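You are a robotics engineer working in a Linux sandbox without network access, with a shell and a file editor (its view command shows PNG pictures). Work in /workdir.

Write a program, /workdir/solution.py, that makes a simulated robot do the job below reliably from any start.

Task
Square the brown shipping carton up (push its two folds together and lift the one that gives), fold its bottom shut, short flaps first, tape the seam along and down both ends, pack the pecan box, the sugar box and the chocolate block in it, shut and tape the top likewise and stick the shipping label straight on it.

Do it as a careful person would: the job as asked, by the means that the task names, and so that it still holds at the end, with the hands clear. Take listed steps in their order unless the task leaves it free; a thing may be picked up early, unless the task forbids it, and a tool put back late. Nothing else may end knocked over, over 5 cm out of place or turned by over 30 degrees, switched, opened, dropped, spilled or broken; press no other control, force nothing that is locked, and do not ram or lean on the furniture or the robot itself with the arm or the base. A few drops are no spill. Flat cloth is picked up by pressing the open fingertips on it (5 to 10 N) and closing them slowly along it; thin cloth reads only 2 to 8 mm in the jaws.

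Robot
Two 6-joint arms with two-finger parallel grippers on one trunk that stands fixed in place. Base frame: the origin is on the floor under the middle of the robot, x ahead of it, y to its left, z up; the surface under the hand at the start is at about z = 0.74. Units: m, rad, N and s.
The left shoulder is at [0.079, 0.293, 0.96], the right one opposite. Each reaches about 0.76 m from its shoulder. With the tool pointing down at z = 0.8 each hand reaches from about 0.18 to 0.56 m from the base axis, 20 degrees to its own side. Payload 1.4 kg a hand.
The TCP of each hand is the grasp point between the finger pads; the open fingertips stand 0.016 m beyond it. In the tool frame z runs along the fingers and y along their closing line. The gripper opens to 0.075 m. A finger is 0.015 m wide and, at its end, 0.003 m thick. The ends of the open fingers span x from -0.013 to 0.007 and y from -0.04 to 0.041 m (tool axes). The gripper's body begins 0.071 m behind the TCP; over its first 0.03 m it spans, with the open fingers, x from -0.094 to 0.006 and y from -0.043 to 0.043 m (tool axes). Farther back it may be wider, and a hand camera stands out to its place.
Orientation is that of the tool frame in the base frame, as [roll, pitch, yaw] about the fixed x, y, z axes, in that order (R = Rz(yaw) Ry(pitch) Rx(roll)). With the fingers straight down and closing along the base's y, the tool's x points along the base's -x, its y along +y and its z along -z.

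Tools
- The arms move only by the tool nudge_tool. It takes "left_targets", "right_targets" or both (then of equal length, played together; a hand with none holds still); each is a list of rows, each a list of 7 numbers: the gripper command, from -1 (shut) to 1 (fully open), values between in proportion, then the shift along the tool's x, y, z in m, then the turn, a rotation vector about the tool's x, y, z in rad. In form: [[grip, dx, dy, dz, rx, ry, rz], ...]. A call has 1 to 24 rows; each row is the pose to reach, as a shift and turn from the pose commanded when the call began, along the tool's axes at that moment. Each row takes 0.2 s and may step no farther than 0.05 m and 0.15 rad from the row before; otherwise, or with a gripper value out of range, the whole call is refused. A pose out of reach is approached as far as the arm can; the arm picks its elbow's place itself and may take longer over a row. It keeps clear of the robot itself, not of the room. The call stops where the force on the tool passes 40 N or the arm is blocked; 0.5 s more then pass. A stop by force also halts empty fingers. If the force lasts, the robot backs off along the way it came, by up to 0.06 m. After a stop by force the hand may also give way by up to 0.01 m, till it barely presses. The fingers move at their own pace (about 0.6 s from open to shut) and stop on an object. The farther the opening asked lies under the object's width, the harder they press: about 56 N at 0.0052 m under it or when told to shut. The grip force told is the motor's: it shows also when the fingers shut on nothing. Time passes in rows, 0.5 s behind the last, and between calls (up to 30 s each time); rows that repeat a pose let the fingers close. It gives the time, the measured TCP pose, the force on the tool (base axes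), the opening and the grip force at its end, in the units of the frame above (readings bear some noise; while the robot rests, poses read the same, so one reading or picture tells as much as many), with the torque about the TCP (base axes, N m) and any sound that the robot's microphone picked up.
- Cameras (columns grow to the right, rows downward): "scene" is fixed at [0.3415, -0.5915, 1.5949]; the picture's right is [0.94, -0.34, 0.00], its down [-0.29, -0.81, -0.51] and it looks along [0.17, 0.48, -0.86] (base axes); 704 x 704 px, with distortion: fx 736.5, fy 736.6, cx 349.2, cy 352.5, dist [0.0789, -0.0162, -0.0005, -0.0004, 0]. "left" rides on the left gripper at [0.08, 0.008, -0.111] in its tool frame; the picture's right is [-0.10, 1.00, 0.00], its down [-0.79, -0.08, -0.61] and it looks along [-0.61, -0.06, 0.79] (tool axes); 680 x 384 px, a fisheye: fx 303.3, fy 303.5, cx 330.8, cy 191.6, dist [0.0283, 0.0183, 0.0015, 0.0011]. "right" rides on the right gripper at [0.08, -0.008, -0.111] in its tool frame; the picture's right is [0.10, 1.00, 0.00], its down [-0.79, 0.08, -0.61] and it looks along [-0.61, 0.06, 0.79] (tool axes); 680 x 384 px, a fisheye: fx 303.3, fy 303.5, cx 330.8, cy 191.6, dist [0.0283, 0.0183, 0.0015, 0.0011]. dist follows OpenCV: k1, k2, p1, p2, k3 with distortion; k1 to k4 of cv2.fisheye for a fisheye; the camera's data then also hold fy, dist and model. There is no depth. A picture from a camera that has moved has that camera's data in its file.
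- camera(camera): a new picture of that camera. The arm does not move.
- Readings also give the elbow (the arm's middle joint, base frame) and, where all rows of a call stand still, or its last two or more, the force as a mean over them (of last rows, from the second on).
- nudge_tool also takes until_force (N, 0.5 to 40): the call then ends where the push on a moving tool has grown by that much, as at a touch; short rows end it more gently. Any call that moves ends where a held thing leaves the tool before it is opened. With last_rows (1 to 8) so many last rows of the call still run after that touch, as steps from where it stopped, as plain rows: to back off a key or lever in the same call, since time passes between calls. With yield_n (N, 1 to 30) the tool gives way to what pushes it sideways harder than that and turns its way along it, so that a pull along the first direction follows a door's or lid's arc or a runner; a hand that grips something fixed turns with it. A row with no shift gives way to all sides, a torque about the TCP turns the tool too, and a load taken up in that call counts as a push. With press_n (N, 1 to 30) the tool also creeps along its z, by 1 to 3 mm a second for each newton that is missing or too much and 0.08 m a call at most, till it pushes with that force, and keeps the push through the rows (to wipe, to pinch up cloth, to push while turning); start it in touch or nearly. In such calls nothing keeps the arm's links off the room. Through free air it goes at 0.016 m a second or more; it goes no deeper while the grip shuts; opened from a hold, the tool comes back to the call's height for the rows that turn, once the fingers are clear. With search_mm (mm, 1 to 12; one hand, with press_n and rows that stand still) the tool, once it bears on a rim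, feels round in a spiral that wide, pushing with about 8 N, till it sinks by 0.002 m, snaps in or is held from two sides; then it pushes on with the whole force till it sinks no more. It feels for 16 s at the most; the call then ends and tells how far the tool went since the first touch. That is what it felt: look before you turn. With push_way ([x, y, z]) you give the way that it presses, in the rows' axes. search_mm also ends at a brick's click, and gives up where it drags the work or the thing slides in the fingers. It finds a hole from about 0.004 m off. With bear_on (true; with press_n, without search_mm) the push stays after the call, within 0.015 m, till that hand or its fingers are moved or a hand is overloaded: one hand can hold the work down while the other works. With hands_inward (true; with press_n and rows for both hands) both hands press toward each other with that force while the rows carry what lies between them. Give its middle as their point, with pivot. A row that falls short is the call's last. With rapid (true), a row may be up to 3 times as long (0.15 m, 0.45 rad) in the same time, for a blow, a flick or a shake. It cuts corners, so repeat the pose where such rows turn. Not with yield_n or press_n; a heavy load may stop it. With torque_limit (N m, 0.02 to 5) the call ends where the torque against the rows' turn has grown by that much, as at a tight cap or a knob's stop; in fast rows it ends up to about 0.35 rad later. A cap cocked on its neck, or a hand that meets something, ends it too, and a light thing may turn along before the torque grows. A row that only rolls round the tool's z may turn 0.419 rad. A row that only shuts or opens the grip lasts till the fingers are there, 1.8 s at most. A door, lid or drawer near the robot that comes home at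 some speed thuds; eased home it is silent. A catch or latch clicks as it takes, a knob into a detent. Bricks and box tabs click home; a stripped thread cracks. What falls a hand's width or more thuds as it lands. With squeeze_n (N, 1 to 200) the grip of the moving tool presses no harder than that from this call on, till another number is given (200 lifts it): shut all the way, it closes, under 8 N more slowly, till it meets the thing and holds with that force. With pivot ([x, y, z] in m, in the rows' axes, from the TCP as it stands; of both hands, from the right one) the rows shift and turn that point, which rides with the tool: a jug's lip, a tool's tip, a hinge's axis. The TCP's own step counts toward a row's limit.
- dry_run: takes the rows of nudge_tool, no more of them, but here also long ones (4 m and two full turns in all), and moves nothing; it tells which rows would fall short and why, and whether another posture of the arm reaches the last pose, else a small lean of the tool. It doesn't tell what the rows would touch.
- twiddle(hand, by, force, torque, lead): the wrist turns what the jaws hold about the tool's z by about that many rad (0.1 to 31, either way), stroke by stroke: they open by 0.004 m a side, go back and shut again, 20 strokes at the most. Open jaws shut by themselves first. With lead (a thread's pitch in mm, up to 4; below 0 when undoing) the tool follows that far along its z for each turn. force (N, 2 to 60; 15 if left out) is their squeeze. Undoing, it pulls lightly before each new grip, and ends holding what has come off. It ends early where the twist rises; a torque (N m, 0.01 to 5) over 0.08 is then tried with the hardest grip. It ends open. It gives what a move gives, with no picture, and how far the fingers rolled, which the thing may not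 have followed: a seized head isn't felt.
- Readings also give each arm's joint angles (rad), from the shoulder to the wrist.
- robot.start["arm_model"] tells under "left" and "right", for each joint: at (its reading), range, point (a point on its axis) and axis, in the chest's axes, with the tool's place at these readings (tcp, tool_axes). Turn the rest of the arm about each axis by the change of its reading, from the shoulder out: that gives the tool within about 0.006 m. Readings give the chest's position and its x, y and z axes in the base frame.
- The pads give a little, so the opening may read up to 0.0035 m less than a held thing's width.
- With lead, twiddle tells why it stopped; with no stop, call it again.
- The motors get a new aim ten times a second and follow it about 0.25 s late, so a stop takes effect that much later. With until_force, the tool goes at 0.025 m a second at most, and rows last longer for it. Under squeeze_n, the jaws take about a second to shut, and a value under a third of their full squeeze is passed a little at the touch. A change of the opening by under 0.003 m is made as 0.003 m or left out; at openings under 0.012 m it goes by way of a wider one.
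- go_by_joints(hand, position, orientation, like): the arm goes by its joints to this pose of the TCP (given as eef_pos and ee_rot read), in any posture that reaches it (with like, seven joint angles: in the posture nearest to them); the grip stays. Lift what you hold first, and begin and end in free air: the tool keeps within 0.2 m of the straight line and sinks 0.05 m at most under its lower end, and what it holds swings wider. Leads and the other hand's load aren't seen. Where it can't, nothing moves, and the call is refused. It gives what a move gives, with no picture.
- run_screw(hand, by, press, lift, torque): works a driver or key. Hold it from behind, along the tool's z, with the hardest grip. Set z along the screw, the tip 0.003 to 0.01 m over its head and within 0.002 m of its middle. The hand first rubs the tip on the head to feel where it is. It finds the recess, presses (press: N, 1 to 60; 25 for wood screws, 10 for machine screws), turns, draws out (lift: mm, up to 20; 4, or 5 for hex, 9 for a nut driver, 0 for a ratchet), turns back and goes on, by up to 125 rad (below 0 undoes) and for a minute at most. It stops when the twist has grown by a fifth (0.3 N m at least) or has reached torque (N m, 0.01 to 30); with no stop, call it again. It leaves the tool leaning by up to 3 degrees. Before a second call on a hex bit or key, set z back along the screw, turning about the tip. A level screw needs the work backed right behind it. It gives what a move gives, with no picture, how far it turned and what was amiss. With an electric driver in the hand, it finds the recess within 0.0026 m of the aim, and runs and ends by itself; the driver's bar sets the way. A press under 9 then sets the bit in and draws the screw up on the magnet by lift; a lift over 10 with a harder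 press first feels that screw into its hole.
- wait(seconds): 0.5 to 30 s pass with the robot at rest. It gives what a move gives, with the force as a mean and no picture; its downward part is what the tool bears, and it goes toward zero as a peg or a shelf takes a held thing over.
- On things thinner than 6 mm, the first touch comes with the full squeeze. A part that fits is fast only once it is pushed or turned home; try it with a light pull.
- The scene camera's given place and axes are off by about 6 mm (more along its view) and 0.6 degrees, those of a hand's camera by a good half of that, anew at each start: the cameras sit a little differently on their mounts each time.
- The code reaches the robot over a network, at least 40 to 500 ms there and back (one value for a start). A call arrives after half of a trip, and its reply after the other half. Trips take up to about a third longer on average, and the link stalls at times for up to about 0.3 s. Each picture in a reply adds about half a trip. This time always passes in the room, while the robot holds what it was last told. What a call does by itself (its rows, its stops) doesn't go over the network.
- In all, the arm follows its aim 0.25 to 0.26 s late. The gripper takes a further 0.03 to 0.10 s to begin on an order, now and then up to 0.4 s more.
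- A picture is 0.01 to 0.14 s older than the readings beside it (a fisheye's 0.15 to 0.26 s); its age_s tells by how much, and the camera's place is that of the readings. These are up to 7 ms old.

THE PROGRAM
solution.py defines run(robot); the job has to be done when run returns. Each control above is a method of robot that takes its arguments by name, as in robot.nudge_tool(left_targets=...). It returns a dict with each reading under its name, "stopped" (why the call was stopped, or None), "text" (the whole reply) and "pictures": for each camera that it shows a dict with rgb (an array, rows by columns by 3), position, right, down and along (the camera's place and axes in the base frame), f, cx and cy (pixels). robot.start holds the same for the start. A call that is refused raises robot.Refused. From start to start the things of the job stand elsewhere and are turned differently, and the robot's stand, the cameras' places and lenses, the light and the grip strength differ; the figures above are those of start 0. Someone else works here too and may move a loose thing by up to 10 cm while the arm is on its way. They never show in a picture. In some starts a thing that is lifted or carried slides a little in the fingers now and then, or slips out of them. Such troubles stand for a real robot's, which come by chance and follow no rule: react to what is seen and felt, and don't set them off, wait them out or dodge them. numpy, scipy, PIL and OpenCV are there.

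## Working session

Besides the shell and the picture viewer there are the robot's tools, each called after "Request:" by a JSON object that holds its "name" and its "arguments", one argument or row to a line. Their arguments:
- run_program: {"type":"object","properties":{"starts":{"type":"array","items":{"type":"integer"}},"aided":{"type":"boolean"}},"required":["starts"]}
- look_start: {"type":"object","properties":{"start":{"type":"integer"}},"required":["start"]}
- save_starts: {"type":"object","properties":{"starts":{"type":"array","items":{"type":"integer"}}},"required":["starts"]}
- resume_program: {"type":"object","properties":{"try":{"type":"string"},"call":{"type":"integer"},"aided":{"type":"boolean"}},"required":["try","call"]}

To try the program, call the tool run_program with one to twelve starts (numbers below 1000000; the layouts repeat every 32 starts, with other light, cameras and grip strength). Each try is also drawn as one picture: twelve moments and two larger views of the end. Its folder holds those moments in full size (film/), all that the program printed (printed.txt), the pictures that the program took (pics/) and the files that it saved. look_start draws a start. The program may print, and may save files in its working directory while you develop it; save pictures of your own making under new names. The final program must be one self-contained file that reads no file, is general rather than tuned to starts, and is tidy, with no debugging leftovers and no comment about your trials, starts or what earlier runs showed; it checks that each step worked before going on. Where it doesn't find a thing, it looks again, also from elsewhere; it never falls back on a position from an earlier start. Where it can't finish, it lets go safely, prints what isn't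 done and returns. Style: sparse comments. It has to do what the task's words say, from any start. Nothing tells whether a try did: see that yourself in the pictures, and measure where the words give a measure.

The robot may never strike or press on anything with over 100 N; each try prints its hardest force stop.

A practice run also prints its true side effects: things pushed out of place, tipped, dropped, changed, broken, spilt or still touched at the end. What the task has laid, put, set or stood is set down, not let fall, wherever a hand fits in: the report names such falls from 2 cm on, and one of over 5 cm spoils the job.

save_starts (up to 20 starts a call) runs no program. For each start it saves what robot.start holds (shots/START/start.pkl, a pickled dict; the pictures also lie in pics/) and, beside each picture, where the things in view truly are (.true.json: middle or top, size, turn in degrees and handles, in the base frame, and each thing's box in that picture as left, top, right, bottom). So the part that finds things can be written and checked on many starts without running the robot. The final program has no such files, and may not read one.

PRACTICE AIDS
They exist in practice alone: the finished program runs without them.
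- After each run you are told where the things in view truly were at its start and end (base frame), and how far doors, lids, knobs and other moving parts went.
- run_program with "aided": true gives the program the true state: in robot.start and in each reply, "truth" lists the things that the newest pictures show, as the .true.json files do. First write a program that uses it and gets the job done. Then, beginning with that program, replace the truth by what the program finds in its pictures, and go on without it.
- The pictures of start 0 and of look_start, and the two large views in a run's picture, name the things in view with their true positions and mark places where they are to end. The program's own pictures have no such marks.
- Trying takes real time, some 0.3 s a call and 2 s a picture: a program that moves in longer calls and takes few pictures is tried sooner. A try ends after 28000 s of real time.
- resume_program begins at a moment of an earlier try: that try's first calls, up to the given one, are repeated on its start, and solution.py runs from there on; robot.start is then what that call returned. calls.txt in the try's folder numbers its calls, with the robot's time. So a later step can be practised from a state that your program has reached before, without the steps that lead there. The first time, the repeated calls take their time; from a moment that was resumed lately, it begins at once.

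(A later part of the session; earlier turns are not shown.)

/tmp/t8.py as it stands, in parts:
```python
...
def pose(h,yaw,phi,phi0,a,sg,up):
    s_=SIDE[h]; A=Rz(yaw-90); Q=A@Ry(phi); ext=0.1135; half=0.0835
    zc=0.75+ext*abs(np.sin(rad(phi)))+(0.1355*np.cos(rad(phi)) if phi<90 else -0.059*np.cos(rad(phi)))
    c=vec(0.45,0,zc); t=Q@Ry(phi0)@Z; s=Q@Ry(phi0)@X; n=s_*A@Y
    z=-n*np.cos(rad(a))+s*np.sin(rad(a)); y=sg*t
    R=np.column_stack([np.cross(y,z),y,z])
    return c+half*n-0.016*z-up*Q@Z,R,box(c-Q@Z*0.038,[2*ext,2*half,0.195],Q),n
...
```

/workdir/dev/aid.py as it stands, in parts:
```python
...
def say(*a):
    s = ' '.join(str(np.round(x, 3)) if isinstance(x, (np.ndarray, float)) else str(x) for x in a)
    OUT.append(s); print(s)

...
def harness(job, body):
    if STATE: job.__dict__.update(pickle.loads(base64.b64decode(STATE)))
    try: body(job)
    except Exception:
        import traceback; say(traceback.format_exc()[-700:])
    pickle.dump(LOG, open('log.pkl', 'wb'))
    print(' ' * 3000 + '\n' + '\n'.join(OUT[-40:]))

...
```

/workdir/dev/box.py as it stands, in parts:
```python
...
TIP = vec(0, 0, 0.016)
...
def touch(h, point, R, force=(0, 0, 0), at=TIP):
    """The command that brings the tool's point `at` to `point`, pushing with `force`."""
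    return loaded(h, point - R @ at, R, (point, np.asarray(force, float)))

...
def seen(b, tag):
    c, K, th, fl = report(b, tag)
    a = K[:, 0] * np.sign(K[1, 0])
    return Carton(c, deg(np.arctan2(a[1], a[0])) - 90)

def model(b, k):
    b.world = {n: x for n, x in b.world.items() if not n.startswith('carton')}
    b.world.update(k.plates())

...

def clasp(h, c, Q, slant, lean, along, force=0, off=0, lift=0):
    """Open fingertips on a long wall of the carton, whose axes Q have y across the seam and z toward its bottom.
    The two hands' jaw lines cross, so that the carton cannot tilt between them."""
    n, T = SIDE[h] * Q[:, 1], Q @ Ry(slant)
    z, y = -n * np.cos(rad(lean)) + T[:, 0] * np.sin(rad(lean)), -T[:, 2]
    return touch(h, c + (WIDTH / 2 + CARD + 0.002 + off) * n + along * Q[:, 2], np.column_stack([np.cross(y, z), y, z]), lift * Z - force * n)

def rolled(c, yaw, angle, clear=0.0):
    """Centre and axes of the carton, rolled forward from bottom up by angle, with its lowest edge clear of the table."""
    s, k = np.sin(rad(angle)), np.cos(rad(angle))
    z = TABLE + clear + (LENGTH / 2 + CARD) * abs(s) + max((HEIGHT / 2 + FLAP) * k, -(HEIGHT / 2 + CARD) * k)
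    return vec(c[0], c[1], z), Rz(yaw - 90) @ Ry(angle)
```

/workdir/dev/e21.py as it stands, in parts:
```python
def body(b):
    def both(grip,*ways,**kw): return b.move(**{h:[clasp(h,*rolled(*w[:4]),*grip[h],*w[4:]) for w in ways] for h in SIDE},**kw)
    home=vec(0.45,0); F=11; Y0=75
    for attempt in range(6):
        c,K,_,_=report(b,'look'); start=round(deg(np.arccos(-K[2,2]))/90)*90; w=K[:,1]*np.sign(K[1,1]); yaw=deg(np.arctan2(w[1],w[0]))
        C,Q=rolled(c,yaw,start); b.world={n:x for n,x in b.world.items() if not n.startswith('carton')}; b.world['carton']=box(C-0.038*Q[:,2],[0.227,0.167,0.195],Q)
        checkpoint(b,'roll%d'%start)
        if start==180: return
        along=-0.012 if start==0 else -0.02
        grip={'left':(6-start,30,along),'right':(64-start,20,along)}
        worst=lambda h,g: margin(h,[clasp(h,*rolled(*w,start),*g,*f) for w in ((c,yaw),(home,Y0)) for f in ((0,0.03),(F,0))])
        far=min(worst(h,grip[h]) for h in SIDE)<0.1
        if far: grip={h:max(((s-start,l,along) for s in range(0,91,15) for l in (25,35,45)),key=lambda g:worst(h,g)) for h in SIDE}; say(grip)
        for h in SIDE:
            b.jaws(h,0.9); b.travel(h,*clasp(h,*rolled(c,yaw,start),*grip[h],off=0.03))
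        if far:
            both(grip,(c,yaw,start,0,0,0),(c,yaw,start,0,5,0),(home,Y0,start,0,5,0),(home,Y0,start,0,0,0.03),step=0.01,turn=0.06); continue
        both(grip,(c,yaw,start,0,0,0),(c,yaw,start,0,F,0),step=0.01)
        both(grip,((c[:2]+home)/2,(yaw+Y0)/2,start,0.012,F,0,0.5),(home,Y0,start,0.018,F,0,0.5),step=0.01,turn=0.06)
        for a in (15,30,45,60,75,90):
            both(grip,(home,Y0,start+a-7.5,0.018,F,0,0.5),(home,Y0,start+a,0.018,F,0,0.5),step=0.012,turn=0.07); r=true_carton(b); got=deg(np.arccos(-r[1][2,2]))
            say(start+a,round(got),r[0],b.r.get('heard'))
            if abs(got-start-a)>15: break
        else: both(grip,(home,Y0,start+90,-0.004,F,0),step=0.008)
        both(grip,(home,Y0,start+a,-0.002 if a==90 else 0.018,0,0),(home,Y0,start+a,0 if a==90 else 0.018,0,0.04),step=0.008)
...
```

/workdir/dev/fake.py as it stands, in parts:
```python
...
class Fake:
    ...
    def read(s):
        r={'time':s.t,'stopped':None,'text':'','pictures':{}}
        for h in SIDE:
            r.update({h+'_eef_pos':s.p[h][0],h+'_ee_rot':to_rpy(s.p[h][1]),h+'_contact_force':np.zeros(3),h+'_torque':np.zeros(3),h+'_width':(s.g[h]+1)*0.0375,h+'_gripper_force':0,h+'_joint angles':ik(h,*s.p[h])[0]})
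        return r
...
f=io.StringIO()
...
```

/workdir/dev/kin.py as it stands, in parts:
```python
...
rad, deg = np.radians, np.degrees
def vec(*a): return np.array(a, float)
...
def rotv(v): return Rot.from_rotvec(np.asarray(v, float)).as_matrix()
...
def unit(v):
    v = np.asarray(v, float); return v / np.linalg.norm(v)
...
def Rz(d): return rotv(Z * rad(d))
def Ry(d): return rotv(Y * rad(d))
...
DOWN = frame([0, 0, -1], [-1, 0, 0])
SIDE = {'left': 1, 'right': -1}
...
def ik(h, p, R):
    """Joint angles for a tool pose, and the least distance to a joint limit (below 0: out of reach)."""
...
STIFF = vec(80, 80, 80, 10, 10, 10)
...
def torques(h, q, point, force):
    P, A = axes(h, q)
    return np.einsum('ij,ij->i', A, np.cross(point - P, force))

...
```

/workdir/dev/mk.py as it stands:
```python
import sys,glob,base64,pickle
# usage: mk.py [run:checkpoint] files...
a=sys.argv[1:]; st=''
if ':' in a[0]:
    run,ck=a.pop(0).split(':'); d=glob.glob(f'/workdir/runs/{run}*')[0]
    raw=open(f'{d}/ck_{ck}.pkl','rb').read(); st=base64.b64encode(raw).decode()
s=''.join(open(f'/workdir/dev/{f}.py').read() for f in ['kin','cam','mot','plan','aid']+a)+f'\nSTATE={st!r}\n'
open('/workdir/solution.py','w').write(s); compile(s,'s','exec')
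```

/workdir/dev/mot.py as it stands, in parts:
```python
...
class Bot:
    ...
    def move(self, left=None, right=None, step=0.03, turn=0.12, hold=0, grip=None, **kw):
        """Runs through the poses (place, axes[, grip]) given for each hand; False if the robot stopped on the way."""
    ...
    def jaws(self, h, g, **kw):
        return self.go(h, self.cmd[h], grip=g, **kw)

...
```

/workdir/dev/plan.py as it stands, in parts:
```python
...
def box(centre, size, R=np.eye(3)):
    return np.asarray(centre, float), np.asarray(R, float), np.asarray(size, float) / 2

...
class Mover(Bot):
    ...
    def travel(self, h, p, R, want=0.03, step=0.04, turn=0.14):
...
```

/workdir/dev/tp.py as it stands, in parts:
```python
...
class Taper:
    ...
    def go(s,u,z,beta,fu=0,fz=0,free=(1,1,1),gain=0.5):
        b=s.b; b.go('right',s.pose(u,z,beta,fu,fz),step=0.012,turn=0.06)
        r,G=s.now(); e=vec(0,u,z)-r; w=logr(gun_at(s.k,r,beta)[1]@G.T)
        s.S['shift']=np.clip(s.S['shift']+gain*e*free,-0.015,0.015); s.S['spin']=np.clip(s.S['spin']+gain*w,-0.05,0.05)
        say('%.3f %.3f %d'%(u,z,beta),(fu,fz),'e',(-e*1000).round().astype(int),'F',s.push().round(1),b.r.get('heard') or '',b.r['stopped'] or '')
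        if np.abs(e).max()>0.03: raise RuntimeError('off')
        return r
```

Request:
{"name": "resume_program", "arguments": {
  "try": "044_start27",
  "call": 279,
  "aided": true
}}

```text
start 27: the program ran to its end; ended at 493 s after 45 calls; force stops 0; side effects: none; picture: runs/050_start27/film.png
truly, at the start (base frame, m): brown shipping carton middle [0.425, 0.1, 0.742], turned -90.0 degrees; pecan box middle [0.436, 0.316, 0.762], turned 87.0 degrees; brown shipping carton inside top [0.375, 0.1, 0.823], turned -90.0 degrees; sugar box middle [0.275, -0.273, 0.762], turned 75.0 degrees; chocolate block middle [0.29, 0.36, 0.753], turned -92.0 degrees; shipping label middle [0.518, 0.31, 0.815], turned -90.0 degrees; brown shipping carton back bottom flap middle [0.329, -0.06, 0.751], turned to 0.0 degrees (shut 90.0, open 0.0); brown shipping carton right bottom flap middle [0.333, -0.09, 0.745], turned to -0.0 degrees (shut 90.0, open 0.0); brown shipping carton left bottom flap middle [0.333, 0.13, 0.748], turned to 0.0 degrees (shut 90.0, open 0.0); brown shipping carton back wall middle [0.425, -0.06, 0.751], turned to 178.0 degrees (shut 90.0, open 0.0); brown shipping carton front bottom flap middle [0.329, 0.1, 0.742], turned to 0.0 degrees (shut 90.0, open 0.0); brown shipping carton left wall middle [0.425, 0.13, 0.748], turned to 2.0 degrees (shut 90.0, open 0.0); label feeder middle [0.544, 0.31, 0.777], turned -90.0 degrees; brown shipping carton right wall middle [0.425, -0.09, 0.745], turned to 2.0 degrees (shut 90.0, open 0.0); brown shipping carton left top flap middle [0.517, 0.13, 0.748], turned to 0.0 degrees (shut 90.0, open 0.0); brown shipping carton back top flap middle [0.521, -0.06, 0.751], turned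 to 0.0 degrees (shut 90.0, open 0.0)
truly, at the end (base frame, m): brown shipping carton middle [0.374, -0.068, 0.876], turned -15.0 degrees; pecan box middle [0.436, 0.316, 0.762], turned 87.0 degrees; brown shipping carton inside top [0.395, 0.011, 0.926], turned -15.0 degrees; sugar box middle [0.275, -0.273, 0.762], turned 75.0 degrees; chocolate block middle [0.29, 0.36, 0.753], turned -92.0 degrees; shipping label middle [0.518, 0.31, 0.815], turned -90.0 degrees; brown shipping carton back wall middle [0.41, 0.092, 0.876], turned to 87.8 degrees (shut 90.0, open 0.0); brown shipping carton front top flap middle [0.374, -0.068, 0.78], turned to 0.2 degrees (shut 90.0, open 0.0); brown shipping carton back bottom flap middle [0.399, 0.053, 0.932], turned to 90.2 degrees (shut 90.0, open 0.0); brown shipping carton front bottom flap middle [0.385, -0.028, 0.932], turned to 90.2 degrees (shut 90.0, open 0.0); brown shipping carton back top flap middle [0.409, 0.089, 0.78], turned to 4.6 degrees (shut 90.0, open 0.0); brown shipping carton right wall middle [0.5, -0.016, 0.876], turned to 92.2 degrees (shut 90.0, open 0.0); brown shipping carton right bottom flap middle [0.461, -0.007, 0.928], turned to 90.4 degrees (shut 90.0, open 0.0); brown shipping carton right top flap middle [0.5, -0.016, 0.784], turned to 0.2 degrees (shut 90.0, open 0.0); brown shipping carton left bottom flap middle [0.324, 0.032, 0.926], turned to 92.7 degrees (shut 90.0, open 0.0); brown shipping carton left wall middle [0.284, 0.041, 0.876], turned to 92.2 degrees (shut 90.0, open 0.0)
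truly, parts that move: brown shipping carton back bottom flap turns from 90 (shut) to 0 (open) degrees: 0 at the start, 0 to 90.4 on the way, 90.2 at the end; brown shipping carton right bottom flap turns from 90 (shut) to 0 (open) degrees: -0 at the start, -0 to 91.2 on the way, 90.4 at the end; brown shipping carton left bottom flap turns from 90 (shut) to 0 (open) degrees: 0 at the start, 0 to 93.5 on the way, 92.7 at the end; brown shipping carton back wall turns from 90 (shut) to 0 (open) degrees: 178 at the start, 87.8 to 178 on the way, 87.8 at the end; brown shipping carton front bottom flap turns from 90 (shut) to 0 (open) degrees: 0 at the start, 0 to 90.2 on the way, 90.2 at the end; brown shipping carton left wall turns from 90 (shut) to 0 (open) degrees: 2 at the start, 2 to 92.2 on the way, 92.2 at the end; brown shipping carton right wall turns from 90 (shut) to 0 (open) degrees: 2 at the start, 2 to 92.2 on the way, 92.2 at the end; brown shipping carton left top flap turns from 90 (shut) to 0 (open) degrees: 0 at the start, 0 to 0 on the way, 0 at the end
                                                                                                                                                                                                                                                                                                                                                                                                                                                                                                                                                                                                                                                                                                                                                                                                                                                                                                                                                                                                                                                                                                                                                                                                                                                                                                                                                              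                                                                                                                                             
look c [0.458 0.006 0.876] a [-0.95  0.3   0.  ] h [-0. -0. -1.] th 92 bb90 bt6 fb90 lb94
CK roll0 call 280
15 15 [ 0.451 -0.003  0.906] None
30 31 [ 0.451 -0.002  0.917] None
45 19 [ 0.386 -0.     0.897] None
look c [ 0.381 -0.028  0.876] a [-0.99  0.12  0.  ] h [-0. -0. -1.] th 92 bb90 bt6 fb90 lb93 rb91
CK roll0 call 295
{'left': (30, 45, -0.012), 'right': (90, 45, -0.012)}
look c [0.39  0.01  0.876] a [-0.97  0.23  0.  ] h [-0. -0. -1.] th 92 bb90 bt5 fb90 lb93 rb90
CK roll0 call 301
{'left': (75, 45, -0.012), 'right': (90, 45, -0.012)}
look c [0.391 0.012 0.876] a [-0.97  0.25  0.  ] h [-0. -0. -1.] th 92 bb90 bt5 fb90 lb93 rb90
CK roll0 call 307
{'left': (75, 45, -0.012), 'right': (90, 45, -0.012)}
look c [0.392 0.012 0.876] a [-0.97  0.25  0.  ] h [-0. -0. -1.] th 92 bb90 bt5 fb90 lb93 rb90
CK roll0 call 313
{'left': (75, 45, -0.012), 'right': (90, 45, -0.012)}
look c [0.392 0.012 0.876] a [-0.97  0.25  0.  ] h [-0. -0. -1.] th 92 bb90 bt5 fb90 lb93 rb90
CK roll0 call 319
{'left': (75, 45, -0.012), 'right': (90, 45, -0.012)}
```

```bash
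cd /workdir/dev; cat > e22.py <<'E'
def push(b,h,t):
    W=1/vec(0.3,0.5,0.5,0.06,0.04,0.04); p,R=b.pose(h); q=ik(h,p,R)[0]; tau=(ik(h,*b.cmd[h][:2])[0]-q)*STIFF
    return np.linalg.lstsq(np.column_stack([torques(h,q,t,e)*W for e in np.eye(3)]),tau*W,rcond=None)[0]
def body(b):
    k=seen(b,'start'); k.angles.update(left=90,right=90,near=90,far=90); model(b,k)
    def both(grip,*ways,**kw): return b.move(**{h:[clasp(h,*rolled(*w[:4]),*grip[h],*w[4:]) for w in ways] for h in SIDE},**kw)
    c,yaw=k.c,k.yaw; F=10
    def tell(tag):
        s=tag
        for h in SIDE:
            p,R=b.pose(h); t=p+R@TIP; s+=' %s %s F%s'%(h[0],(k.R.T@(t-c)*1000).round().astype(int),(k.R.T@push(b,h,t)).round(1))
        say(s)
    for l in (15,30,45):
        grip={'left':(15,l+5,0.01),'right':(70,l,0.01)}
        for h in SIDE:
            b.jaws(h,0.9); b.travel(h,*clasp(h,*rolled(c,yaw,0),*grip[h],off=0.02))
        both(grip,(c,yaw,0,0,0,0),(c,yaw,0,0,F,0),step=0.01); tell('lean%d'%l)
        for z in (-0.015,-0.03,-0.045):
            both(grip,(c,yaw,0,z,F,0),step=0.005); tell('  down')
        both(grip,(c,yaw,0,-0.02,0,0.02),step=0.01)
def run(robot): harness(Mover(robot),body)
E
cd ..; python3 dev/mk.py 044:laid box tp e22;  python3 dev/fake.py 0.459 0.006 0.876 162 -1 | grep -i limit
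```

```text
(no output)
```

Request:
{"name": "resume_program", "arguments": {
  "try": "044_start27",
  "call": 279,
  "aided": true
}}

```text
start 27: the program ran to its end; ended at 461 s after 29 calls; force stops 0; side effects: none; picture: runs/051_start27/film.png
truly, at the start (base frame, m): brown shipping carton middle [0.425, 0.1, 0.742], turned -90.0 degrees; pecan box middle [0.436, 0.316, 0.762], turned 87.0 degrees; brown shipping carton inside top [0.375, 0.1, 0.823], turned -90.0 degrees; sugar box middle [0.275, -0.273, 0.762], turned 75.0 degrees; chocolate block middle [0.29, 0.36, 0.753], turned -92.0 degrees; shipping label middle [0.518, 0.31, 0.815], turned -90.0 degrees; brown shipping carton back bottom flap middle [0.329, -0.06, 0.751], turned to 0.0 degrees (shut 90.0, open 0.0); brown shipping carton right bottom flap middle [0.333, -0.09, 0.745], turned to -0.0 degrees (shut 90.0, open 0.0); brown shipping carton left bottom flap middle [0.333, 0.13, 0.748], turned to 0.0 degrees (shut 90.0, open 0.0); brown shipping carton back wall middle [0.425, -0.06, 0.751], turned to 178.0 degrees (shut 90.0, open 0.0); brown shipping carton front bottom flap middle [0.329, 0.1, 0.742], turned to 0.0 degrees (shut 90.0, open 0.0); brown shipping carton left wall middle [0.425, 0.13, 0.748], turned to 2.0 degrees (shut 90.0, open 0.0); label feeder middle [0.544, 0.31, 0.777], turned -90.0 degrees; brown shipping carton right wall middle [0.425, -0.09, 0.745], turned to 2.0 degrees (shut 90.0, open 0.0); brown shipping carton left top flap middle [0.517, 0.13, 0.748], turned to 0.0 degrees (shut 90.0, open 0.0); brown shipping carton back top flap middle [0.521, -0.06, 0.751], turned to 0.0 degrees (shut 90.0, open 0.0)
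truly, at the end (base frame, m): brown shipping carton middle [0.441, -0.072, 0.876], turned -17.0 degrees; pecan box middle [0.436, 0.316, 0.762], turned 87.0 degrees; brown shipping carton inside top [0.465, 0.006, 0.926], turned -17.0 degrees; sugar box middle [0.275, -0.273, 0.762], turned 75.0 degrees; chocolate block middle [0.29, 0.36, 0.753], turned -92.0 degrees; shipping label middle [0.518, 0.31, 0.815], turned -90.0 degrees; brown shipping carton back wall middle [0.482, 0.086, 0.876], turned to 87.8 degrees (shut 90.0, open 0.0); brown shipping carton back bottom flap middle [0.471, 0.047, 0.932], turned to 90.2 degrees (shut 90.0, open 0.0); brown shipping carton front top flap middle [0.441, -0.073, 0.78], turned to -0.4 degrees (shut 90.0, open 0.0); brown shipping carton front bottom flap middle [0.453, -0.033, 0.932], turned to 90.2 degrees (shut 90.0, open 0.0); brown shipping carton back top flap middle [0.481, 0.082, 0.78], turned to 6.4 degrees (shut 90.0, open 0.0); brown shipping carton left bottom flap middle [0.394, 0.029, 0.926], turned to 93.3 degrees (shut 90.0, open 0.0); brown shipping carton left wall middle [0.355, 0.039, 0.876], turned to 92.2 degrees (shut 90.0, open 0.0); brown shipping carton right bottom flap middle [0.53, -0.015, 0.927], turned to 91.0 degrees (shut 90.0, open 0.0); brown shipping carton right wall middle [0.569, -0.025, 0.876], turned to 92.2 degrees (shut 90.0, open 0.0); brown shipping carton left top flap middle [0.355, 0.039, 0.784], turned to -0.0 degrees (shut 90.0, open 0.0)
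truly, parts that move: brown shipping carton back bottom flap turns from 90 (shut) to 0 (open) degrees: 0 at the start, 0 to 90.4 on the way, 90.2 at the end; brown shipping carton right bottom flap turns from 90 (shut) to 0 (open) degrees: -0 at the start, -0 to 91.2 on the way, 91 at the end; brown shipping carton left bottom flap turns from 90 (shut) to 0 (open) degrees: 0 at the start, 0 to 93.5 on the way, 93.3 at the end; brown shipping carton back wall turns from 90 (shut) to 0 (open) degrees: 178 at the start, 87.8 to 178 on the way, 87.8 at the end; brown shipping carton front bottom flap turns from 90 (shut) to 0 (open) degrees: 0 at the start, 0 to 90.2 on the way, 90.2 at the end; brown shipping carton left wall turns from 90 (shut) to 0 (open) degrees: 2 at the start, 2 to 92.3 on the way, 92.2 at the end; brown shipping carton right wall turns from 90 (shut) to 0 (open) degrees: 2 at the start, 2 to 92.3 on the way, 92.2 at the end; brown shipping carton left top flap turns from 90 (shut) to 0 (open) degrees: 0 at the start, 0 to 0 on the way, -0 at the end
                                                                                                                                                                                                                                                                                                                                                                                                                                                                                                                                                                                                                                                                                                                                                                                                                                                                                                                                                                                                                                                                                                                                                                                                                                                                                                                                                               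                                                                                                                                                                                                                    
start c [0.458 0.006 0.876] a [-0.95  0.3   0.  ] h [-0. -0. -1.] th 92 bb90 bt6 fb90 lb94
lean15 l [82  6  7] F[-9.4 -0.4 -0.6] r [-83   1  14] F[ 9.6 -0.3 -0.3]
  down l [85  4  5] F[-9.6  1.6 -3.7] r [-80   0  12] F[12.8 -1.9 -2.9]
  down l [87  5  4] F[-10.3   1.9  -6.5] r [-77  -2  10] F[14.1 -2.6 -4.9]
  down l [90  4  2] F[-11.1   0.5  -7.5] r [-74  -3   8] F[16.3 -3.7 -7.3]
lean30 l [83  3 14] F[-9.7 -0.3 -1.5] r [-83   0  14] F[ 9.9 -0.2 -1. ]
  down l [84  1 12] F[-9.8 -0.  -3.7] r [-83  -1  -2] F[10.3 -0.5 -0.3]
  down l [84 -1  6] F[-9.7  0.1 -6.5] r [-83  -1 -16] F[10.8 -0.6 -0.9]
  down l [84 -1 -8] F[-9.9 -0.1 -7.4] r [-83  -1 -30] F[11.3 -1.  -1. ]
lean45 l [83  1 12] F[-9.7 -0.4 -0.3] r [-83   1  12] F[ 9.6 -0.1 -0.5]
  down l [85 -3 11] F[-10.1  -0.3  -2.8] r [-81  -1   5] F[12.4 -1.8 -3.4]
  down l [89 -6 10] F[-11.5  -1.2  -5.8] r [-76  -4  -1] F[14.5 -3.9 -6.9]
  down l [ 92 -12   9] F[-12.1  -1.7  -8.6] r [-73  -7  -7] F[ 17.4  -6.1 -10.7]
```

```bash
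cd /workdir/dev; python3 - <<'E'
s=open('box.py').read()
s=s.replace("np.sin(rad(lean)), -T[:, 2]\n    return touch(h, c +","np.sin(rad(lean)), -T[:, 2]\n    y = y * sg\n    return touch(h, c +").replace("slant, lean, along, force=0","slant, lean, sg, along, force=0")
open('box.py','w').write(s)
E
cat > e22.py <<'E'
def push(b,h,t):
    W=1/vec(0.3,0.5,0.5,0.06,0.04,0.04); p,R=b.pose(h); q=ik(h,p,R)[0]; tau=(ik(h,*b.cmd[h][:2])[0]-q)*STIFF
    return np.linalg.lstsq(np.column_stack([torques(h,q,t,e)*W for e in np.eye(3)]),tau*W,rcond=None)[0]
def body(b):
    k=seen(b,'start'); k.angles.update(left=90,right=90,near=90,far=90); model(b,k)
    def both(grip,*ways,**kw): return b.move(**{h:[clasp(h,*rolled(*w[:4]),*grip[h],*w[4:]) for w in ways] for h in SIDE},**kw)
    c,yaw=k.c,k.yaw; F=8
    def tip(h): p,R=b.pose(h); return p+R@TIP
    last=None
    for ll,sl,lr,sr in ((20,1,5,1),(24,1,12,1),(28,1,18,1),(32,1,24,1),(38,1,30,1),(44,1,36,1),(50,1,30,1),(22,-1,10,-1),(26,-1,18,-1),(30,-1,26,-1),(34,-1,34,-1),(38,-1,42,-1)):
        grip={'left':(15,ll,sl,0.01),'right':(70 if sr>0 else 20,lr,sr,0.01)}
        if (sl,sr)!=last:
            for h in SIDE: b.jaws(h,0.9); b.travel(h,*clasp(h,*rolled(c,yaw,0),*grip[h],off=0.03))
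        last=sl,sr
        both(grip,(c,yaw,0,0,0,0.01),(c,yaw,0,0,F,0),step=0.01); t0={h:tip(h) for h in SIDE}
        both(grip,(c,yaw,0,-0.02,F,0),step=0.005); s=''
        for h in SIDE: s+=' | %s %d slid %d F%s'%(h[0],grip[h][1]*grip[h][2],1000*(t0[h]-tip(h))[2],(k.R.T@push(b,h,tip(h))).round(1))
        say(s)
        both(grip,(c,yaw,0,-0.01,0,0.02),step=0.01)
def run(robot): harness(Mover(robot),body)
E
cd ..; python3 dev/mk.py 044:laid box tp e22;  python3 dev/fake.py 0.459 0.006 0.876 162 -1 | grep -i -A3 'limit\|Error'
```

```text
    if margin < 0: raise RuntimeError('the %s hand cannot reach %s' % (h, p.round(2)))
                   ^^^^^^^^^^^^^^^^^^^^^^^^^^^^^^^^^^^^^^^^^^^^^^^^^^^^^^^^^^^^^^^^^^^
RuntimeError: the left hand cannot reach [0.49 0.13 0.89]
```

```bash
cd /workdir/dev; sed -i "s/grip={'left':(15,ll,sl,0.01),'right':(70 if sr>0 else 20,lr,sr,0.01)}/grip={'left':(15 if sl>0 else 70,ll,sl,0.01),'right':(70 if sr>0 else 25,lr,sr,0.01)}/" e22.py; cd ..;python3 dev/mk.py 044:laid box tp e22;  python3 dev/fake.py 0.459 0.006 0.876 162 -1 | grep -i -A3 'limit\|Error\|slid' | cut -c1-100
```

```text
 | l 20 slid 20 F[-0. -0.  0.] | r 5 slid 19 F[ 0. -0. -0.]
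 | l 24 slid 20 F[ 0. -0.  0.] | r 12 slid 19 F[ 0. -0. -0.]
 | l 28 slid 20 F[ 0. -0.  0.] | r 18 slid 19 F[ 0. -0. -0.]
 | l 32 slid 20 F[ 0. -0.  0.] | r 24 slid 19 F[ 0. -0. -0.]
 | l 38 slid 20 F[0. 0. 0.] | r 30 slid 19 F[-0.  0. -0.]
 | l 44 slid 20 F[ 0.  0. -0.] | r 36 slid 19 F[ 0. -0. -0.]
 | l 50 slid 20 F[-0. -0.  0.] | r 30 slid 19 F[ 0. -0. -0.]
Traceback (most recent call last):
  File "/workdir/solution.py", line 391, in harness
    try: body(job)
--
    if margin < 0: raise RuntimeError('the %s hand cannot reach %s' % (h, p.round(2)))
                   ^^^^^^^^^^^^^^^^^^^^^^^^^^^^^^^^^^^^^^^^^^^^^^^^^^^^^^^^^^^^^^^^^^^
RuntimeError: the left hand cannot reach [0.5  0.13 0.89]
```

```bash
cd /workdir/dev; sed -i "s/(22,-1,10,-1),(26,-1,18,-1),(30,-1,26,-1),(34,-1,34,-1),(38,-1,42,-1)/(22,1,10,-1),(26,1,18,-1),(30,1,26,-1),(35,1,34,-1),(41,1,42,-1)/" e22.py; cd ..;python3 dev/mk.py 044:laid box tp e22;  python3 dev/fake.py 0.459 0.006 0.876 162 -1 | grep -i -A3 'limit\|Error' | cut -c1-100
```

```text
    if margin < 0: raise RuntimeError('the %s hand cannot reach %s' % (h, p.round(2)))
                   ^^^^^^^^^^^^^^^^^^^^^^^^^^^^^^^^^^^^^^^^^^^^^^^^^^^^^^^^^^^^^^^^^^^
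RuntimeError: the right hand cannot reach [ 0.42 -0.12  0.89]
```

Request:
{"name": "resume_program", "arguments": {
  "try": "044_start27",
  "call": 279,
  "aided": true
}}

```text
start 27: the program ran to its end; ended at 498 s after 47 calls; force stops 0; side effects: none; picture: runs/052_start27/film.png
truly, at the start (base frame, m): brown shipping carton middle [0.425, 0.1, 0.742], turned -90.0 degrees; pecan box middle [0.436, 0.316, 0.762], turned 87.0 degrees; brown shipping carton inside top [0.375, 0.1, 0.823], turned -90.0 degrees; sugar box middle [0.275, -0.273, 0.762], turned 75.0 degrees; chocolate block middle [0.29, 0.36, 0.753], turned -92.0 degrees; shipping label middle [0.518, 0.31, 0.815], turned -90.0 degrees; brown shipping carton back bottom flap middle [0.329, -0.06, 0.751], turned to 0.0 degrees (shut 90.0, open 0.0); brown shipping carton right bottom flap middle [0.333, -0.09, 0.745], turned to -0.0 degrees (shut 90.0, open 0.0); brown shipping carton left bottom flap middle [0.333, 0.13, 0.748], turned to 0.0 degrees (shut 90.0, open 0.0); brown shipping carton back wall middle [0.425, -0.06, 0.751], turned to 178.0 degrees (shut 90.0, open 0.0); brown shipping carton front bottom flap middle [0.329, 0.1, 0.742], turned to 0.0 degrees (shut 90.0, open 0.0); brown shipping carton left wall middle [0.425, 0.13, 0.748], turned to 2.0 degrees (shut 90.0, open 0.0); label feeder middle [0.544, 0.31, 0.777], turned -90.0 degrees; brown shipping carton right wall middle [0.425, -0.09, 0.745], turned to 2.0 degrees (shut 90.0, open 0.0); brown shipping carton left top flap middle [0.517, 0.13, 0.748], turned to 0.0 degrees (shut 90.0, open 0.0); brown shipping carton back top flap middle [0.521, -0.06, 0.751], turned to 0.0 degrees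 (shut 90.0, open 0.0)
truly, at the end (base frame, m): brown shipping carton middle [0.466, -0.082, 0.876], turned -10.0 degrees; pecan box middle [0.436, 0.316, 0.762], turned 87.0 degrees; brown shipping carton inside top [0.48, -0.001, 0.926], turned -10.0 degrees; sugar box middle [0.275, -0.273, 0.762], turned 75.0 degrees; chocolate block middle [0.29, 0.36, 0.753], turned -92.0 degrees; shipping label middle [0.518, 0.31, 0.815], turned -90.0 degrees; brown shipping carton back wall middle [0.487, 0.08, 0.876], turned to 87.8 degrees (shut 90.0, open 0.0); brown shipping carton back bottom flap middle [0.48, 0.04, 0.932], turned to 90.1 degrees (shut 90.0, open 0.0); brown shipping carton front top flap middle [0.466, -0.081, 0.78], turned to 1.6 degrees (shut 90.0, open 0.0); brown shipping carton front bottom flap middle [0.473, -0.042, 0.932], turned to 90.1 degrees (shut 90.0, open 0.0); brown shipping carton back top flap middle [0.487, 0.078, 0.78], turned to 3.5 degrees (shut 90.0, open 0.0); brown shipping carton left bottom flap middle [0.406, 0.013, 0.926], turned to 93.3 degrees (shut 90.0, open 0.0); brown shipping carton left wall middle [0.366, 0.018, 0.876], turned to 92.2 degrees (shut 90.0, open 0.0); brown shipping carton left top flap middle [0.366, 0.018, 0.784], turned to -0.0 degrees (shut 90.0, open 0.0); brown shipping carton right bottom flap middle [0.546, -0.014, 0.928], turned to 90.9 degrees (shut 90.0, open 0.0); brown shipping carton right wall middle [0.587, -0.02, 0.876], turned to 92.2 degrees (shut 90.0, open 0.0)
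truly, parts that move: brown shipping carton back bottom flap turns from 90 (shut) to 0 (open) degrees: 0 at the start, 0 to 90.4 on the way, 90.1 at the end; brown shipping carton right bottom flap turns from 90 (shut) to 0 (open) degrees: -0 at the start, -0 to 91.2 on the way, 90.9 at the end; brown shipping carton left bottom flap turns from 90 (shut) to 0 (open) degrees: 0 at the start, 0 to 93.5 on the way, 93.3 at the end; brown shipping carton back wall turns from 90 (shut) to 0 (open) degrees: 178 at the start, 87.8 to 178 on the way, 87.8 at the end; brown shipping carton front bottom flap turns from 90 (shut) to 0 (open) degrees: 0 at the start, 0 to 90.2 on the way, 90.1 at the end; brown shipping carton left wall turns from 90 (shut) to 0 (open) degrees: 2 at the start, 2 to 92.2 on the way, 92.2 at the end; brown shipping carton right wall turns from 90 (shut) to 0 (open) degrees: 2 at the start, 2 to 92.2 on the way, 92.2 at the end; brown shipping carton left top flap turns from 90 (shut) to 0 (open) degrees: 0 at the start, 0 to 0 on the way, -0 at the end
                                                                                                                                                                                                                                                                                                                                                                                                                                                                                                                                                                                                                                                                                                                                                                                                                                                                                                                                                                                                                                                                                                                                                                                                                                                                                                                                                             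                                                                                                                                                                                                                                                                                                                    
start c [0.458 0.006 0.876] a [-0.95  0.3   0.  ] h [-0. -0. -1.] th 92 bb90 bt6 fb90 lb94
 | l 20 slid 3 F[-7.5 -0.4 -2.1] | r 5 slid 2 F[ 9.7 -1.3 -3.9]
 | l 24 slid 3 F[-8.   1.4 -5.4] | r 12 slid 2 F[11.9 -2.6 -4.5]
 | l 28 slid 3 F[-7.1  1.1 -5.2] | r 18 slid 17 F[ 8.9 -0.8 -0.6]
 | l 32 slid 3 F[-7.8  0.2 -4.3] | r 24 slid 18 F[ 9.3 -0.9 -0.9]
 | l 38 slid 3 F[-8.2 -0.4 -3.7] | r 30 slid 20 F[ 8.4 -0.3 -0.4]
 | l 44 slid 5 F[-8.3 -0.4 -2.8] | r 36 slid 17 F[ 8.9 -0.7 -1.4]
 | l 50 slid 18 F[-8.1 -1.1 -0.1] | r 30 slid 20 F[ 9.7 -1.1 -1.2]
 | l 22 slid 3 F[-7.2 -0.6 -2.2] | r -10 slid 3 F[ 9.1 -1.  -1.2]
 | l 26 slid 4 F[-8.3 -0.4 -4.4] | r -18 slid 0 F[10.3 -1.9 -1.7]
 | l 30 slid 4 F[-8.8 -0.4 -4.3] | r -26 slid 0 F[11.5 -2.1 -2.7]
 | l 35 slid 2 F[-9.7 -0.9 -3.8] | r -34 slid 0 F[12.6 -3.  -2.8]
 | l 41 slid 1 F[-8.  -1.2 -3.6] | r -42 slid 18 F[ 9.4 -0.2  0.1]
```

```bash
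cd /workdir/dev; python3 - <<'E'
s=open('box.py').read()
s=s.replace("    y = y * sg\n","    y = y * SIDE[h]\n").replace("slant, lean, sg, along, force=0","slant, lean, along, force=0")
open('box.py','w').write(s)
s=open('e21.py').read()
s=s.replace("F=11; Y0=75","F=7; Y0=90").replace("grip={'left':(6-start,30,along),'right':(64-start,20,along)}","grip={'left':(25-start,25,along),'right':(35-start,24,along)}").replace("for l in (25,35,45)","for l in (20,28)").replace("along=-0.012 if start==0 else -0.02","along=-0.008 if start==0 else -0.028").replace("<0.1\n","<0.05\n")
open('e21.py','w').write(s)
E
cd ..; python3 dev/mk.py 044:laid box tp e21;  python3 dev/fake.py 0.459 0.006 0.876 162 -1 | cut -c1-100 | head -12
```

```text
CK roll0 call 279
15 0 [0.459 0.006 0.876] None
30 0 [0.459 0.006 0.876] None
CK roll0 call 289
15 0 [0.459 0.006 0.876] None
30 0 [0.459 0.006 0.876] None
CK roll0 call 298
15 0 [0.459 0.006 0.876] None
30 0 [0.459 0.006 0.876] None
CK roll0 call 307
15 0 [0.459 0.006 0.876] None
30 0 [0.459 0.006 0.876] None
```

Request:
{"name": "resume_program", "arguments": {
  "try": "044_start27",
  "call": 279,
  "aided": true
}}

```text
start 27: the program ran to its end; ended at 511 s after 72 calls; force stops 0; side effects: none; picture: runs/053_start27/film.png
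truly, at the start (base frame, m): brown shipping carton middle [0.425, 0.1, 0.742], turned -90.0 degrees; pecan box middle [0.436, 0.316, 0.762], turned 87.0 degrees; brown shipping carton inside top [0.375, 0.1, 0.823], turned -90.0 degrees; sugar box middle [0.275, -0.273, 0.762], turned 75.0 degrees; chocolate block middle [0.29, 0.36, 0.753], turned -92.0 degrees; shipping label middle [0.518, 0.31, 0.815], turned -90.0 degrees; brown shipping carton back bottom flap middle [0.329, -0.06, 0.751], turned to 0.0 degrees (shut 90.0, open 0.0); brown shipping carton right bottom flap middle [0.333, -0.09, 0.745], turned to -0.0 degrees (shut 90.0, open 0.0); brown shipping carton left bottom flap middle [0.333, 0.13, 0.748], turned to 0.0 degrees (shut 90.0, open 0.0); brown shipping carton back wall middle [0.425, -0.06, 0.751], turned to 178.0 degrees (shut 90.0, open 0.0); brown shipping carton front bottom flap middle [0.329, 0.1, 0.742], turned to 0.0 degrees (shut 90.0, open 0.0); brown shipping carton left wall middle [0.425, 0.13, 0.748], turned to 2.0 degrees (shut 90.0, open 0.0); label feeder middle [0.544, 0.31, 0.777], turned -90.0 degrees; brown shipping carton right wall middle [0.425, -0.09, 0.745], turned to 2.0 degrees (shut 90.0, open 0.0); brown shipping carton left top flap middle [0.517, 0.13, 0.748], turned to 0.0 degrees (shut 90.0, open 0.0); brown shipping carton back top flap middle [0.521, -0.06, 0.751], turned to 0.0 degrees (shut 90.0, open 0.0)
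truly, at the end (base frame, m): brown shipping carton middle [0.43, -0.084, 0.876], turned 5.0 degrees; pecan box middle [0.436, 0.316, 0.762], turned 87.0 degrees; brown shipping carton inside top [0.423, -0.002, 0.926], turned 5.0 degrees; sugar box middle [0.275, -0.273, 0.762], turned 75.0 degrees; chocolate block middle [0.29, 0.36, 0.753], turned -92.0 degrees; shipping label middle [0.518, 0.31, 0.815], turned -90.0 degrees; brown shipping carton back wall middle [0.409, 0.079, 0.876], turned to 87.8 degrees (shut 90.0, open 0.0); brown shipping carton front bottom flap middle [0.426, -0.043, 0.932], turned to 90.1 degrees (shut 90.0, open 0.0); brown shipping carton back bottom flap middle [0.413, 0.038, 0.932], turned to 90.1 degrees (shut 90.0, open 0.0); brown shipping carton right bottom flap middle [0.491, 0.002, 0.928], turned to 90.1 degrees (shut 90.0, open 0.0); brown shipping carton front top flap middle [0.43, -0.083, 0.78], turned to 0.9 degrees (shut 90.0, open 0.0); brown shipping carton back top flap middle [0.41, 0.075, 0.78], turned to 5.3 degrees (shut 90.0, open 0.0); brown shipping carton left bottom flap middle [0.348, -0.007, 0.926], turned to 92.7 degrees (shut 90.0, open 0.0); brown shipping carton right wall middle [0.531, 0.007, 0.876], turned to 92.2 degrees (shut 90.0, open 0.0); brown shipping carton left wall middle [0.308, -0.012, 0.876], turned to 92.2 degrees (shut 90.0, open 0.0); brown shipping carton right top flap middle [0.531, 0.007, 0.784], turned to -0.0 degrees (shut 90.0, open 0.0)
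truly, parts that move: brown shipping carton back bottom flap turns from 90 (shut) to 0 (open) degrees: 0 at the start, 0 to 90.4 on the way, 90.1 at the end; brown shipping carton right bottom flap turns from 90 (shut) to 0 (open) degrees: -0 at the start, -0 to 91.2 on the way, 90.1 at the end; brown shipping carton left bottom flap turns from 90 (shut) to 0 (open) degrees: 0 at the start, 0 to 93.5 on the way, 92.7 at the end; brown shipping carton back wall turns from 90 (shut) to 0 (open) degrees: 178 at the start, 87.8 to 178 on the way, 87.8 at the end; brown shipping carton front bottom flap turns from 90 (shut) to 0 (open) degrees: 0 at the start, 0 to 90.2 on the way, 90.1 at the end; brown shipping carton left wall turns from 90 (shut) to 0 (open) degrees: 2 at the start, 2 to 92.2 on the way, 92.2 at the end; brown shipping carton right wall turns from 90 (shut) to 0 (open) degrees: 2 at the start, 2 to 92.2 on the way, 92.2 at the end; brown shipping carton left top flap turns from 90 (shut) to 0 (open) degrees: 0 at the start, 0 to 0 on the way, 0 at the end
                                                                                                                                                                                                                                                                                                                                                                                                                                                                                                                                                                                                                                                                                                                                                                                                                                                                                                                                                                                                                                                                                                                                                                                                                                                                                                                                                              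                                                                                                   
look c [0.458 0.006 0.876] a [-0.95  0.3   0.  ] h [-0. -0. -1.] th 92 bb90 bt6 fb90 lb94
CK roll0 call 280
15 20 [ 0.453 -0.002  0.911] None
30 0 [ 0.407 -0.003  0.876] None
look c [ 0.407 -0.003  0.876] a [-1.   -0.07  0.  ] h [-0. -0. -1.] th 92 bb90 bt6 fb90 lb93 rb90
CK roll0 call 292
15 14 [ 0.451 -0.003  0.904] None
30 0 [ 0.424 -0.002  0.876] None
look c [ 0.424 -0.002  0.876] a [-1.   -0.08  0.  ] h [-0. -0. -1.] th 92 bb90 bt5 fb90 lb93 rb90
CK roll0 call 304
15 14 [ 0.452 -0.002  0.904] None
30 0 [ 0.427 -0.002  0.876] None
look c [ 0.427 -0.002  0.876] a [-1.   -0.06  0.  ] h [-0. -0. -1.] th 92 bb90 bt5 fb90 lb93 rb90
CK roll0 call 316
15 15 [ 0.451 -0.003  0.905] None
30 0 [ 0.413 -0.003  0.876] None
look c [ 0.413 -0.003  0.876] a [-1.   -0.08  0.  ] h [-0. -0. -1.] th 92 bb90 bt6 fb90 lb93 rb90
CK roll0 call 328
15 14 [ 0.451 -0.003  0.904] None
30 0 [ 0.421 -0.003  0.876] None
look c [ 0.421 -0.003  0.876] a [-1.   -0.06  0.  ] h [-0. -0. -1.] th 92 bb90 bt5 fb90 lb93 rb90
CK roll0 call 340
15 14 [ 0.451 -0.003  0.905] None
30 0 [ 0.419 -0.003  0.876] None
```

```bash
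cd /workdir/dev; cat > e23.py <<'E'
def push(b,h,t):
    W=1/vec(0.3,0.5,0.5,0.06,0.04,0.04); p,R=b.pose(h); q=ik(h,p,R)[0]; tau=(ik(h,*b.cmd[h][:2])[0]-q)*STIFF
    return np.linalg.lstsq(np.column_stack([torques(h,q,t,e)*W for e in np.eye(3)]),tau*W,rcond=None)[0]
def body(b):
    h='right'; S=vec(0.42,-0.52,0.74); F=8
    b.world['gun']=box([0.489,-0.316,0.769],[0.307,0.125,0.058],Rz(10)); b.world['sugar']=box([0.275,-0.273,0.762],[0.1,0.052,0.044],Rz(75))
    def tip(at): p,R=b.pose(h); return p+R@at
    for g,lx in ((-1,0),(0.9,0),(0.9,6),(0.9,15),(-1,15),(-1,35)):
        b.jaws(h,g); line='g%.0f lx%d:'%(g,lx)
        for ly in (-30,-18,-8,2,12,22,32,42):
            n=unit(vec(np.tan(rad(ly)),np.tan(rad(lx)),1))
            R0=DOWN@rotv(unit(np.cross(n,Z))*np.arccos(n[2]))
            yaw=max(range(-180,180,10),key=lambda y:min(0.45,ik(h,S,Rz(y)@R0)[1])-abs(y)*1e-4); R=Rz(yaw)@R0
            at=TIP+Y*(0.036*(g>0)*(lx>0))
            b.travel(h,*touch(h,S+0.025*Z,R,at=at)); ex=unit(R[:,0]*[1,1,0]); ey=np.cross(-Z,ex); res=[]
            for d in (ex,-ex,ey,-ey):
                b.go(h,touch(h,S+0.012*Z,R,at=at),touch(h,S,R,-F*Z,at),step=0.01); t0=tip(at)
                b.go(h,touch(h,S+0.012*d,R,-F*Z+4*d,at),step=0.008); t=tip(at); f=push(b,h,t)
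                res.append('%d%s'%(round(np.clip(10*(f@d)/-f[2],0,9)),'*' if (t-t0)@d<0.007 else '')); print(g,lx,ly,yaw,d.round(1),f.round(1),((t-t0)*1000).round())
            b.go(h,touch(h,S+0.03*Z,R,at=at)); line+=' %d[%s]'%(ly,' '.join(res))
        say(line)
def run(robot): harness(Mover(robot),body)
E
cd ..; python3 dev/mk.py box tp e23;  python3 dev/fake.py 2>&1| grep -i -A3 'limit\|Error' | cut -c1-100 | head
```

```text
(no output)
```

Request:
{"name": "run_program", "arguments": {
  "starts": [27],
  "aided": true
}}

```text
start 27: the program ran to its end; ended at 1067 s after 486 calls; force stops 0; side effects: none; picture: runs/054_start27/film.png
truly, at the start (base frame, m): brown shipping carton middle [0.425, 0.1, 0.742], turned -90.0 degrees; pecan box middle [0.436, 0.316, 0.762], turned 87.0 degrees; brown shipping carton inside top [0.375, 0.1, 0.823], turned -90.0 degrees; sugar box middle [0.275, -0.273, 0.762], turned 75.0 degrees; chocolate block middle [0.29, 0.36, 0.753], turned -92.0 degrees; shipping label middle [0.518, 0.31, 0.815], turned -90.0 degrees; brown shipping carton back bottom flap middle [0.329, -0.06, 0.751], turned to 0.0 degrees (shut 90.0, open 0.0); brown shipping carton right bottom flap middle [0.333, -0.09, 0.745], turned to -0.0 degrees (shut 90.0, open 0.0); brown shipping carton left bottom flap middle [0.333, 0.13, 0.748], turned to 0.0 degrees (shut 90.0, open 0.0); brown shipping carton back wall middle [0.425, -0.06, 0.751], turned to 178.0 degrees (shut 90.0, open 0.0); brown shipping carton front bottom flap middle [0.329, 0.1, 0.742], turned to 0.0 degrees (shut 90.0, open 0.0); brown shipping carton left wall middle [0.425, 0.13, 0.748], turned to 2.0 degrees (shut 90.0, open 0.0); label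 feeder middle [0.544, 0.31, 0.777], turned -90.0 degrees; brown shipping carton right wall middle [0.425, -0.09, 0.745], turned to 2.0 degrees (shut 90.0, open 0.0); brown shipping carton left top flap middle [0.517, 0.13, 0.748], turned to 0.0 degrees (shut 90.0, open 0.0); brown shipping carton back top flap middle [0.521, -0.06, 0.751], turned to 0.0 degrees (shut 90.0, open 0.0)
truly, at the end (base frame, m): brown shipping carton middle [0.425, 0.1, 0.742], turned -90.0 degrees; pecan box middle [0.436, 0.316, 0.762], turned 87.0 degrees; brown shipping carton inside top [0.375, 0.1, 0.823], turned -90.0 degrees; sugar box middle [0.275, -0.273, 0.762], turned 75.0 degrees; chocolate block middle [0.29, 0.36, 0.753], turned -92.0 degrees; shipping label middle [0.518, 0.31, 0.815], turned -90.0 degrees; red tape gun middle [0.489, -0.316, 0.769], turned 10.0 degrees; brown shipping carton left bottom flap middle [0.333, 0.13, 0.748], turned to 0.0 degrees (shut 90.0, open 0.0); brown shipping carton left wall middle [0.425, 0.13, 0.748], turned to 2.0 degrees (shut 90.0, open 0.0); label feeder middle [0.544, 0.31, 0.777], turned -90.0 degrees; brown shipping carton front bottom flap middle [0.329, 0.1, 0.742], turned to 0.0 degrees (shut 90.0, open 0.0); brown shipping carton left top flap middle [0.517, 0.13, 0.748], turned to 0.0 degrees (shut 90.0, open 0.0); brown shipping carton front top flap middle [0.521, 0.1, 0.742], turned to 0.0 degrees (shut 90.0, open 0.0); brown shipping carton back bottom flap middle [0.329, -0.06, 0.751], turned to 0.0 degrees (shut 90.0, open 0.0); brown shipping carton back wall middle [0.425, -0.06, 0.751], turned to 178.0 degrees (shut 90.0, open 0.0); brown shipping carton right wall middle [0.425, -0.09, 0.745], turned to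 2.0 degrees (shut 90.0, open 0.0)
truly, parts that move: brown shipping carton back bottom flap turns from 90 (shut) to 0 (open) degrees: 0 at the start, 0 to 0 on the way, 0 at the end; brown shipping carton right bottom flap turns from 90 (shut) to 0 (open) degrees: -0 at the start, -0 to -0 on the way, -0 at the end; brown shipping carton left bottom flap turns from 90 (shut) to 0 (open) degrees: 0 at the start, 0 to 0 on the way, 0 at the end; brown shipping carton back wall turns from 90 (shut) to 0 (open) degrees: 178 at the start, 178 to 178 on the way, 178 at the end; brown shipping carton front bottom flap turns from 90 (shut) to 0 (open) degrees: 0 at the start, 0 to 0 on the way, 0 at the end; brown shipping carton left wall turns from 90 (shut) to 0 (open) degrees: 2 at the start, 2 to 2 on the way, 2 at the end; brown shipping carton right wall turns from 90 (shut) to 0 (open) degrees: 2 at the start, 2 to 2 on the way, 2 at the end; brown shipping carton left top flap turns from 90 (shut) to 0 (open) degrees: 0 at the start, 0 to 0 on the way, 0 at the end
                                                                                                                                                                                                                                                                                                                                                                                                                                                                                                                                                                                                                                                                                                                                                                                                                                                                                                                                                                                                                                                                                                                                                                                                                                                                                                                                                               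                                                                                                                                                                                                                                                                                                                                                                        
g-1 lx0: -30[6* 8* 5* 6*] -18[6* 8* 6* 6*] -8[6* 7* 7* 6*] 2[6* 6* 6* 6*] 12[4* 5* 5* 5*] 22[3* 5* 3* 5*] 32[2* 6* 3* 4*] 42[1* 6* 2* 4*]
g1 lx0: -30[6* 7* 5* 6*] -18[6* 6* 5* 5*] -8[5* 5* 6* 5*] 2[5* 5* 6* 5*] 12[4* 5* 5* 4*] 22[2* 5* 4* 4*] 32[2* 6* 4* 4*] 42[2* 6* 3* 4*]
g1 lx6: -30[6* 8* 5* 6*] -18[6* 7* 6* 6*] -8[7* 7* 6* 6*] 2[6* 6* 6* 6*] 12[5* 6* 5* 6*] 22[4* 5* 3* 5*] 32[3* 6* 3* 4*] 42[2* 7* 3* 4*]
g1 lx15: -30[6* 7* 6* 6*] -18[6* 7* 6* 6*] -8[6* 6* 6* 6*] 2[5* 6* 5* 6*] 12[4* 5* 4* 5*] 22[3* 5* 3* 5*] 32[1* 5* 2* 4*] 42[1* 6* 1* 4*]
g-1 lx15: -30[6* 7* 5* 7*] -18[6* 7* 7* 6*] -8[6* 6* 6* 6*] 2[5* 6* 5* 6*] 12[3* 5* 4* 5*] 22[2* 5* 3* 5*] 32[1* 5* 2* 5*] 42[0* 6* 1* 4*]
g-1 lx35: -30[6* 6* 6* 8*] -18[5* 6* 7* 7*] -8[5* 6* 6* 7*] 2[4* 6* 7* 7*] 12[3* 5* 5* 7*] 22[2* 5* 4* 7*] 32[1* 5* 5* 7*] 42[0* 5* 1* 7*]
```

```bash
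cd /workdir/dev; python3 - <<'E'
s=open('e23.py').read()
s=s.replace("S=vec(0.42,-0.52,0.74)","S=vec(0.425,-0.07,0.752)").replace("for g,lx in ((-1,0),(0.9,0),(0.9,6),(0.9,15),(-1,15),(-1,35)):","b.travel('left',vec(0.33,0.35,1.03),Ry(-25)@DOWN)\n    for g,lx in ((-1,0),(0.9,0),(0.9,8),(-1,15),(-1,35)):")
s=s.replace("touch(h,S+0.012*d,R,-F*Z+4*d,at)","touch(h,S+0.004*d,R,-F*Z+3.5*d,at)").replace("""res.append('%d%s'%(round(np.clip(10*(f@d)/-f[2],0,9)),'*' if (t-t0)@d<0.007 else ''))""","""res.append('%d'%round(1000*(t-t0)@d))""")
open('e23.py','w').write(s)
E
cd ..; python3 dev/mk.py box tp e23;  python3 dev/fake.py 2>&1| grep -i -A3 'limit\|Error' | cut -c1-100 | head
```

```text
(no output)
```

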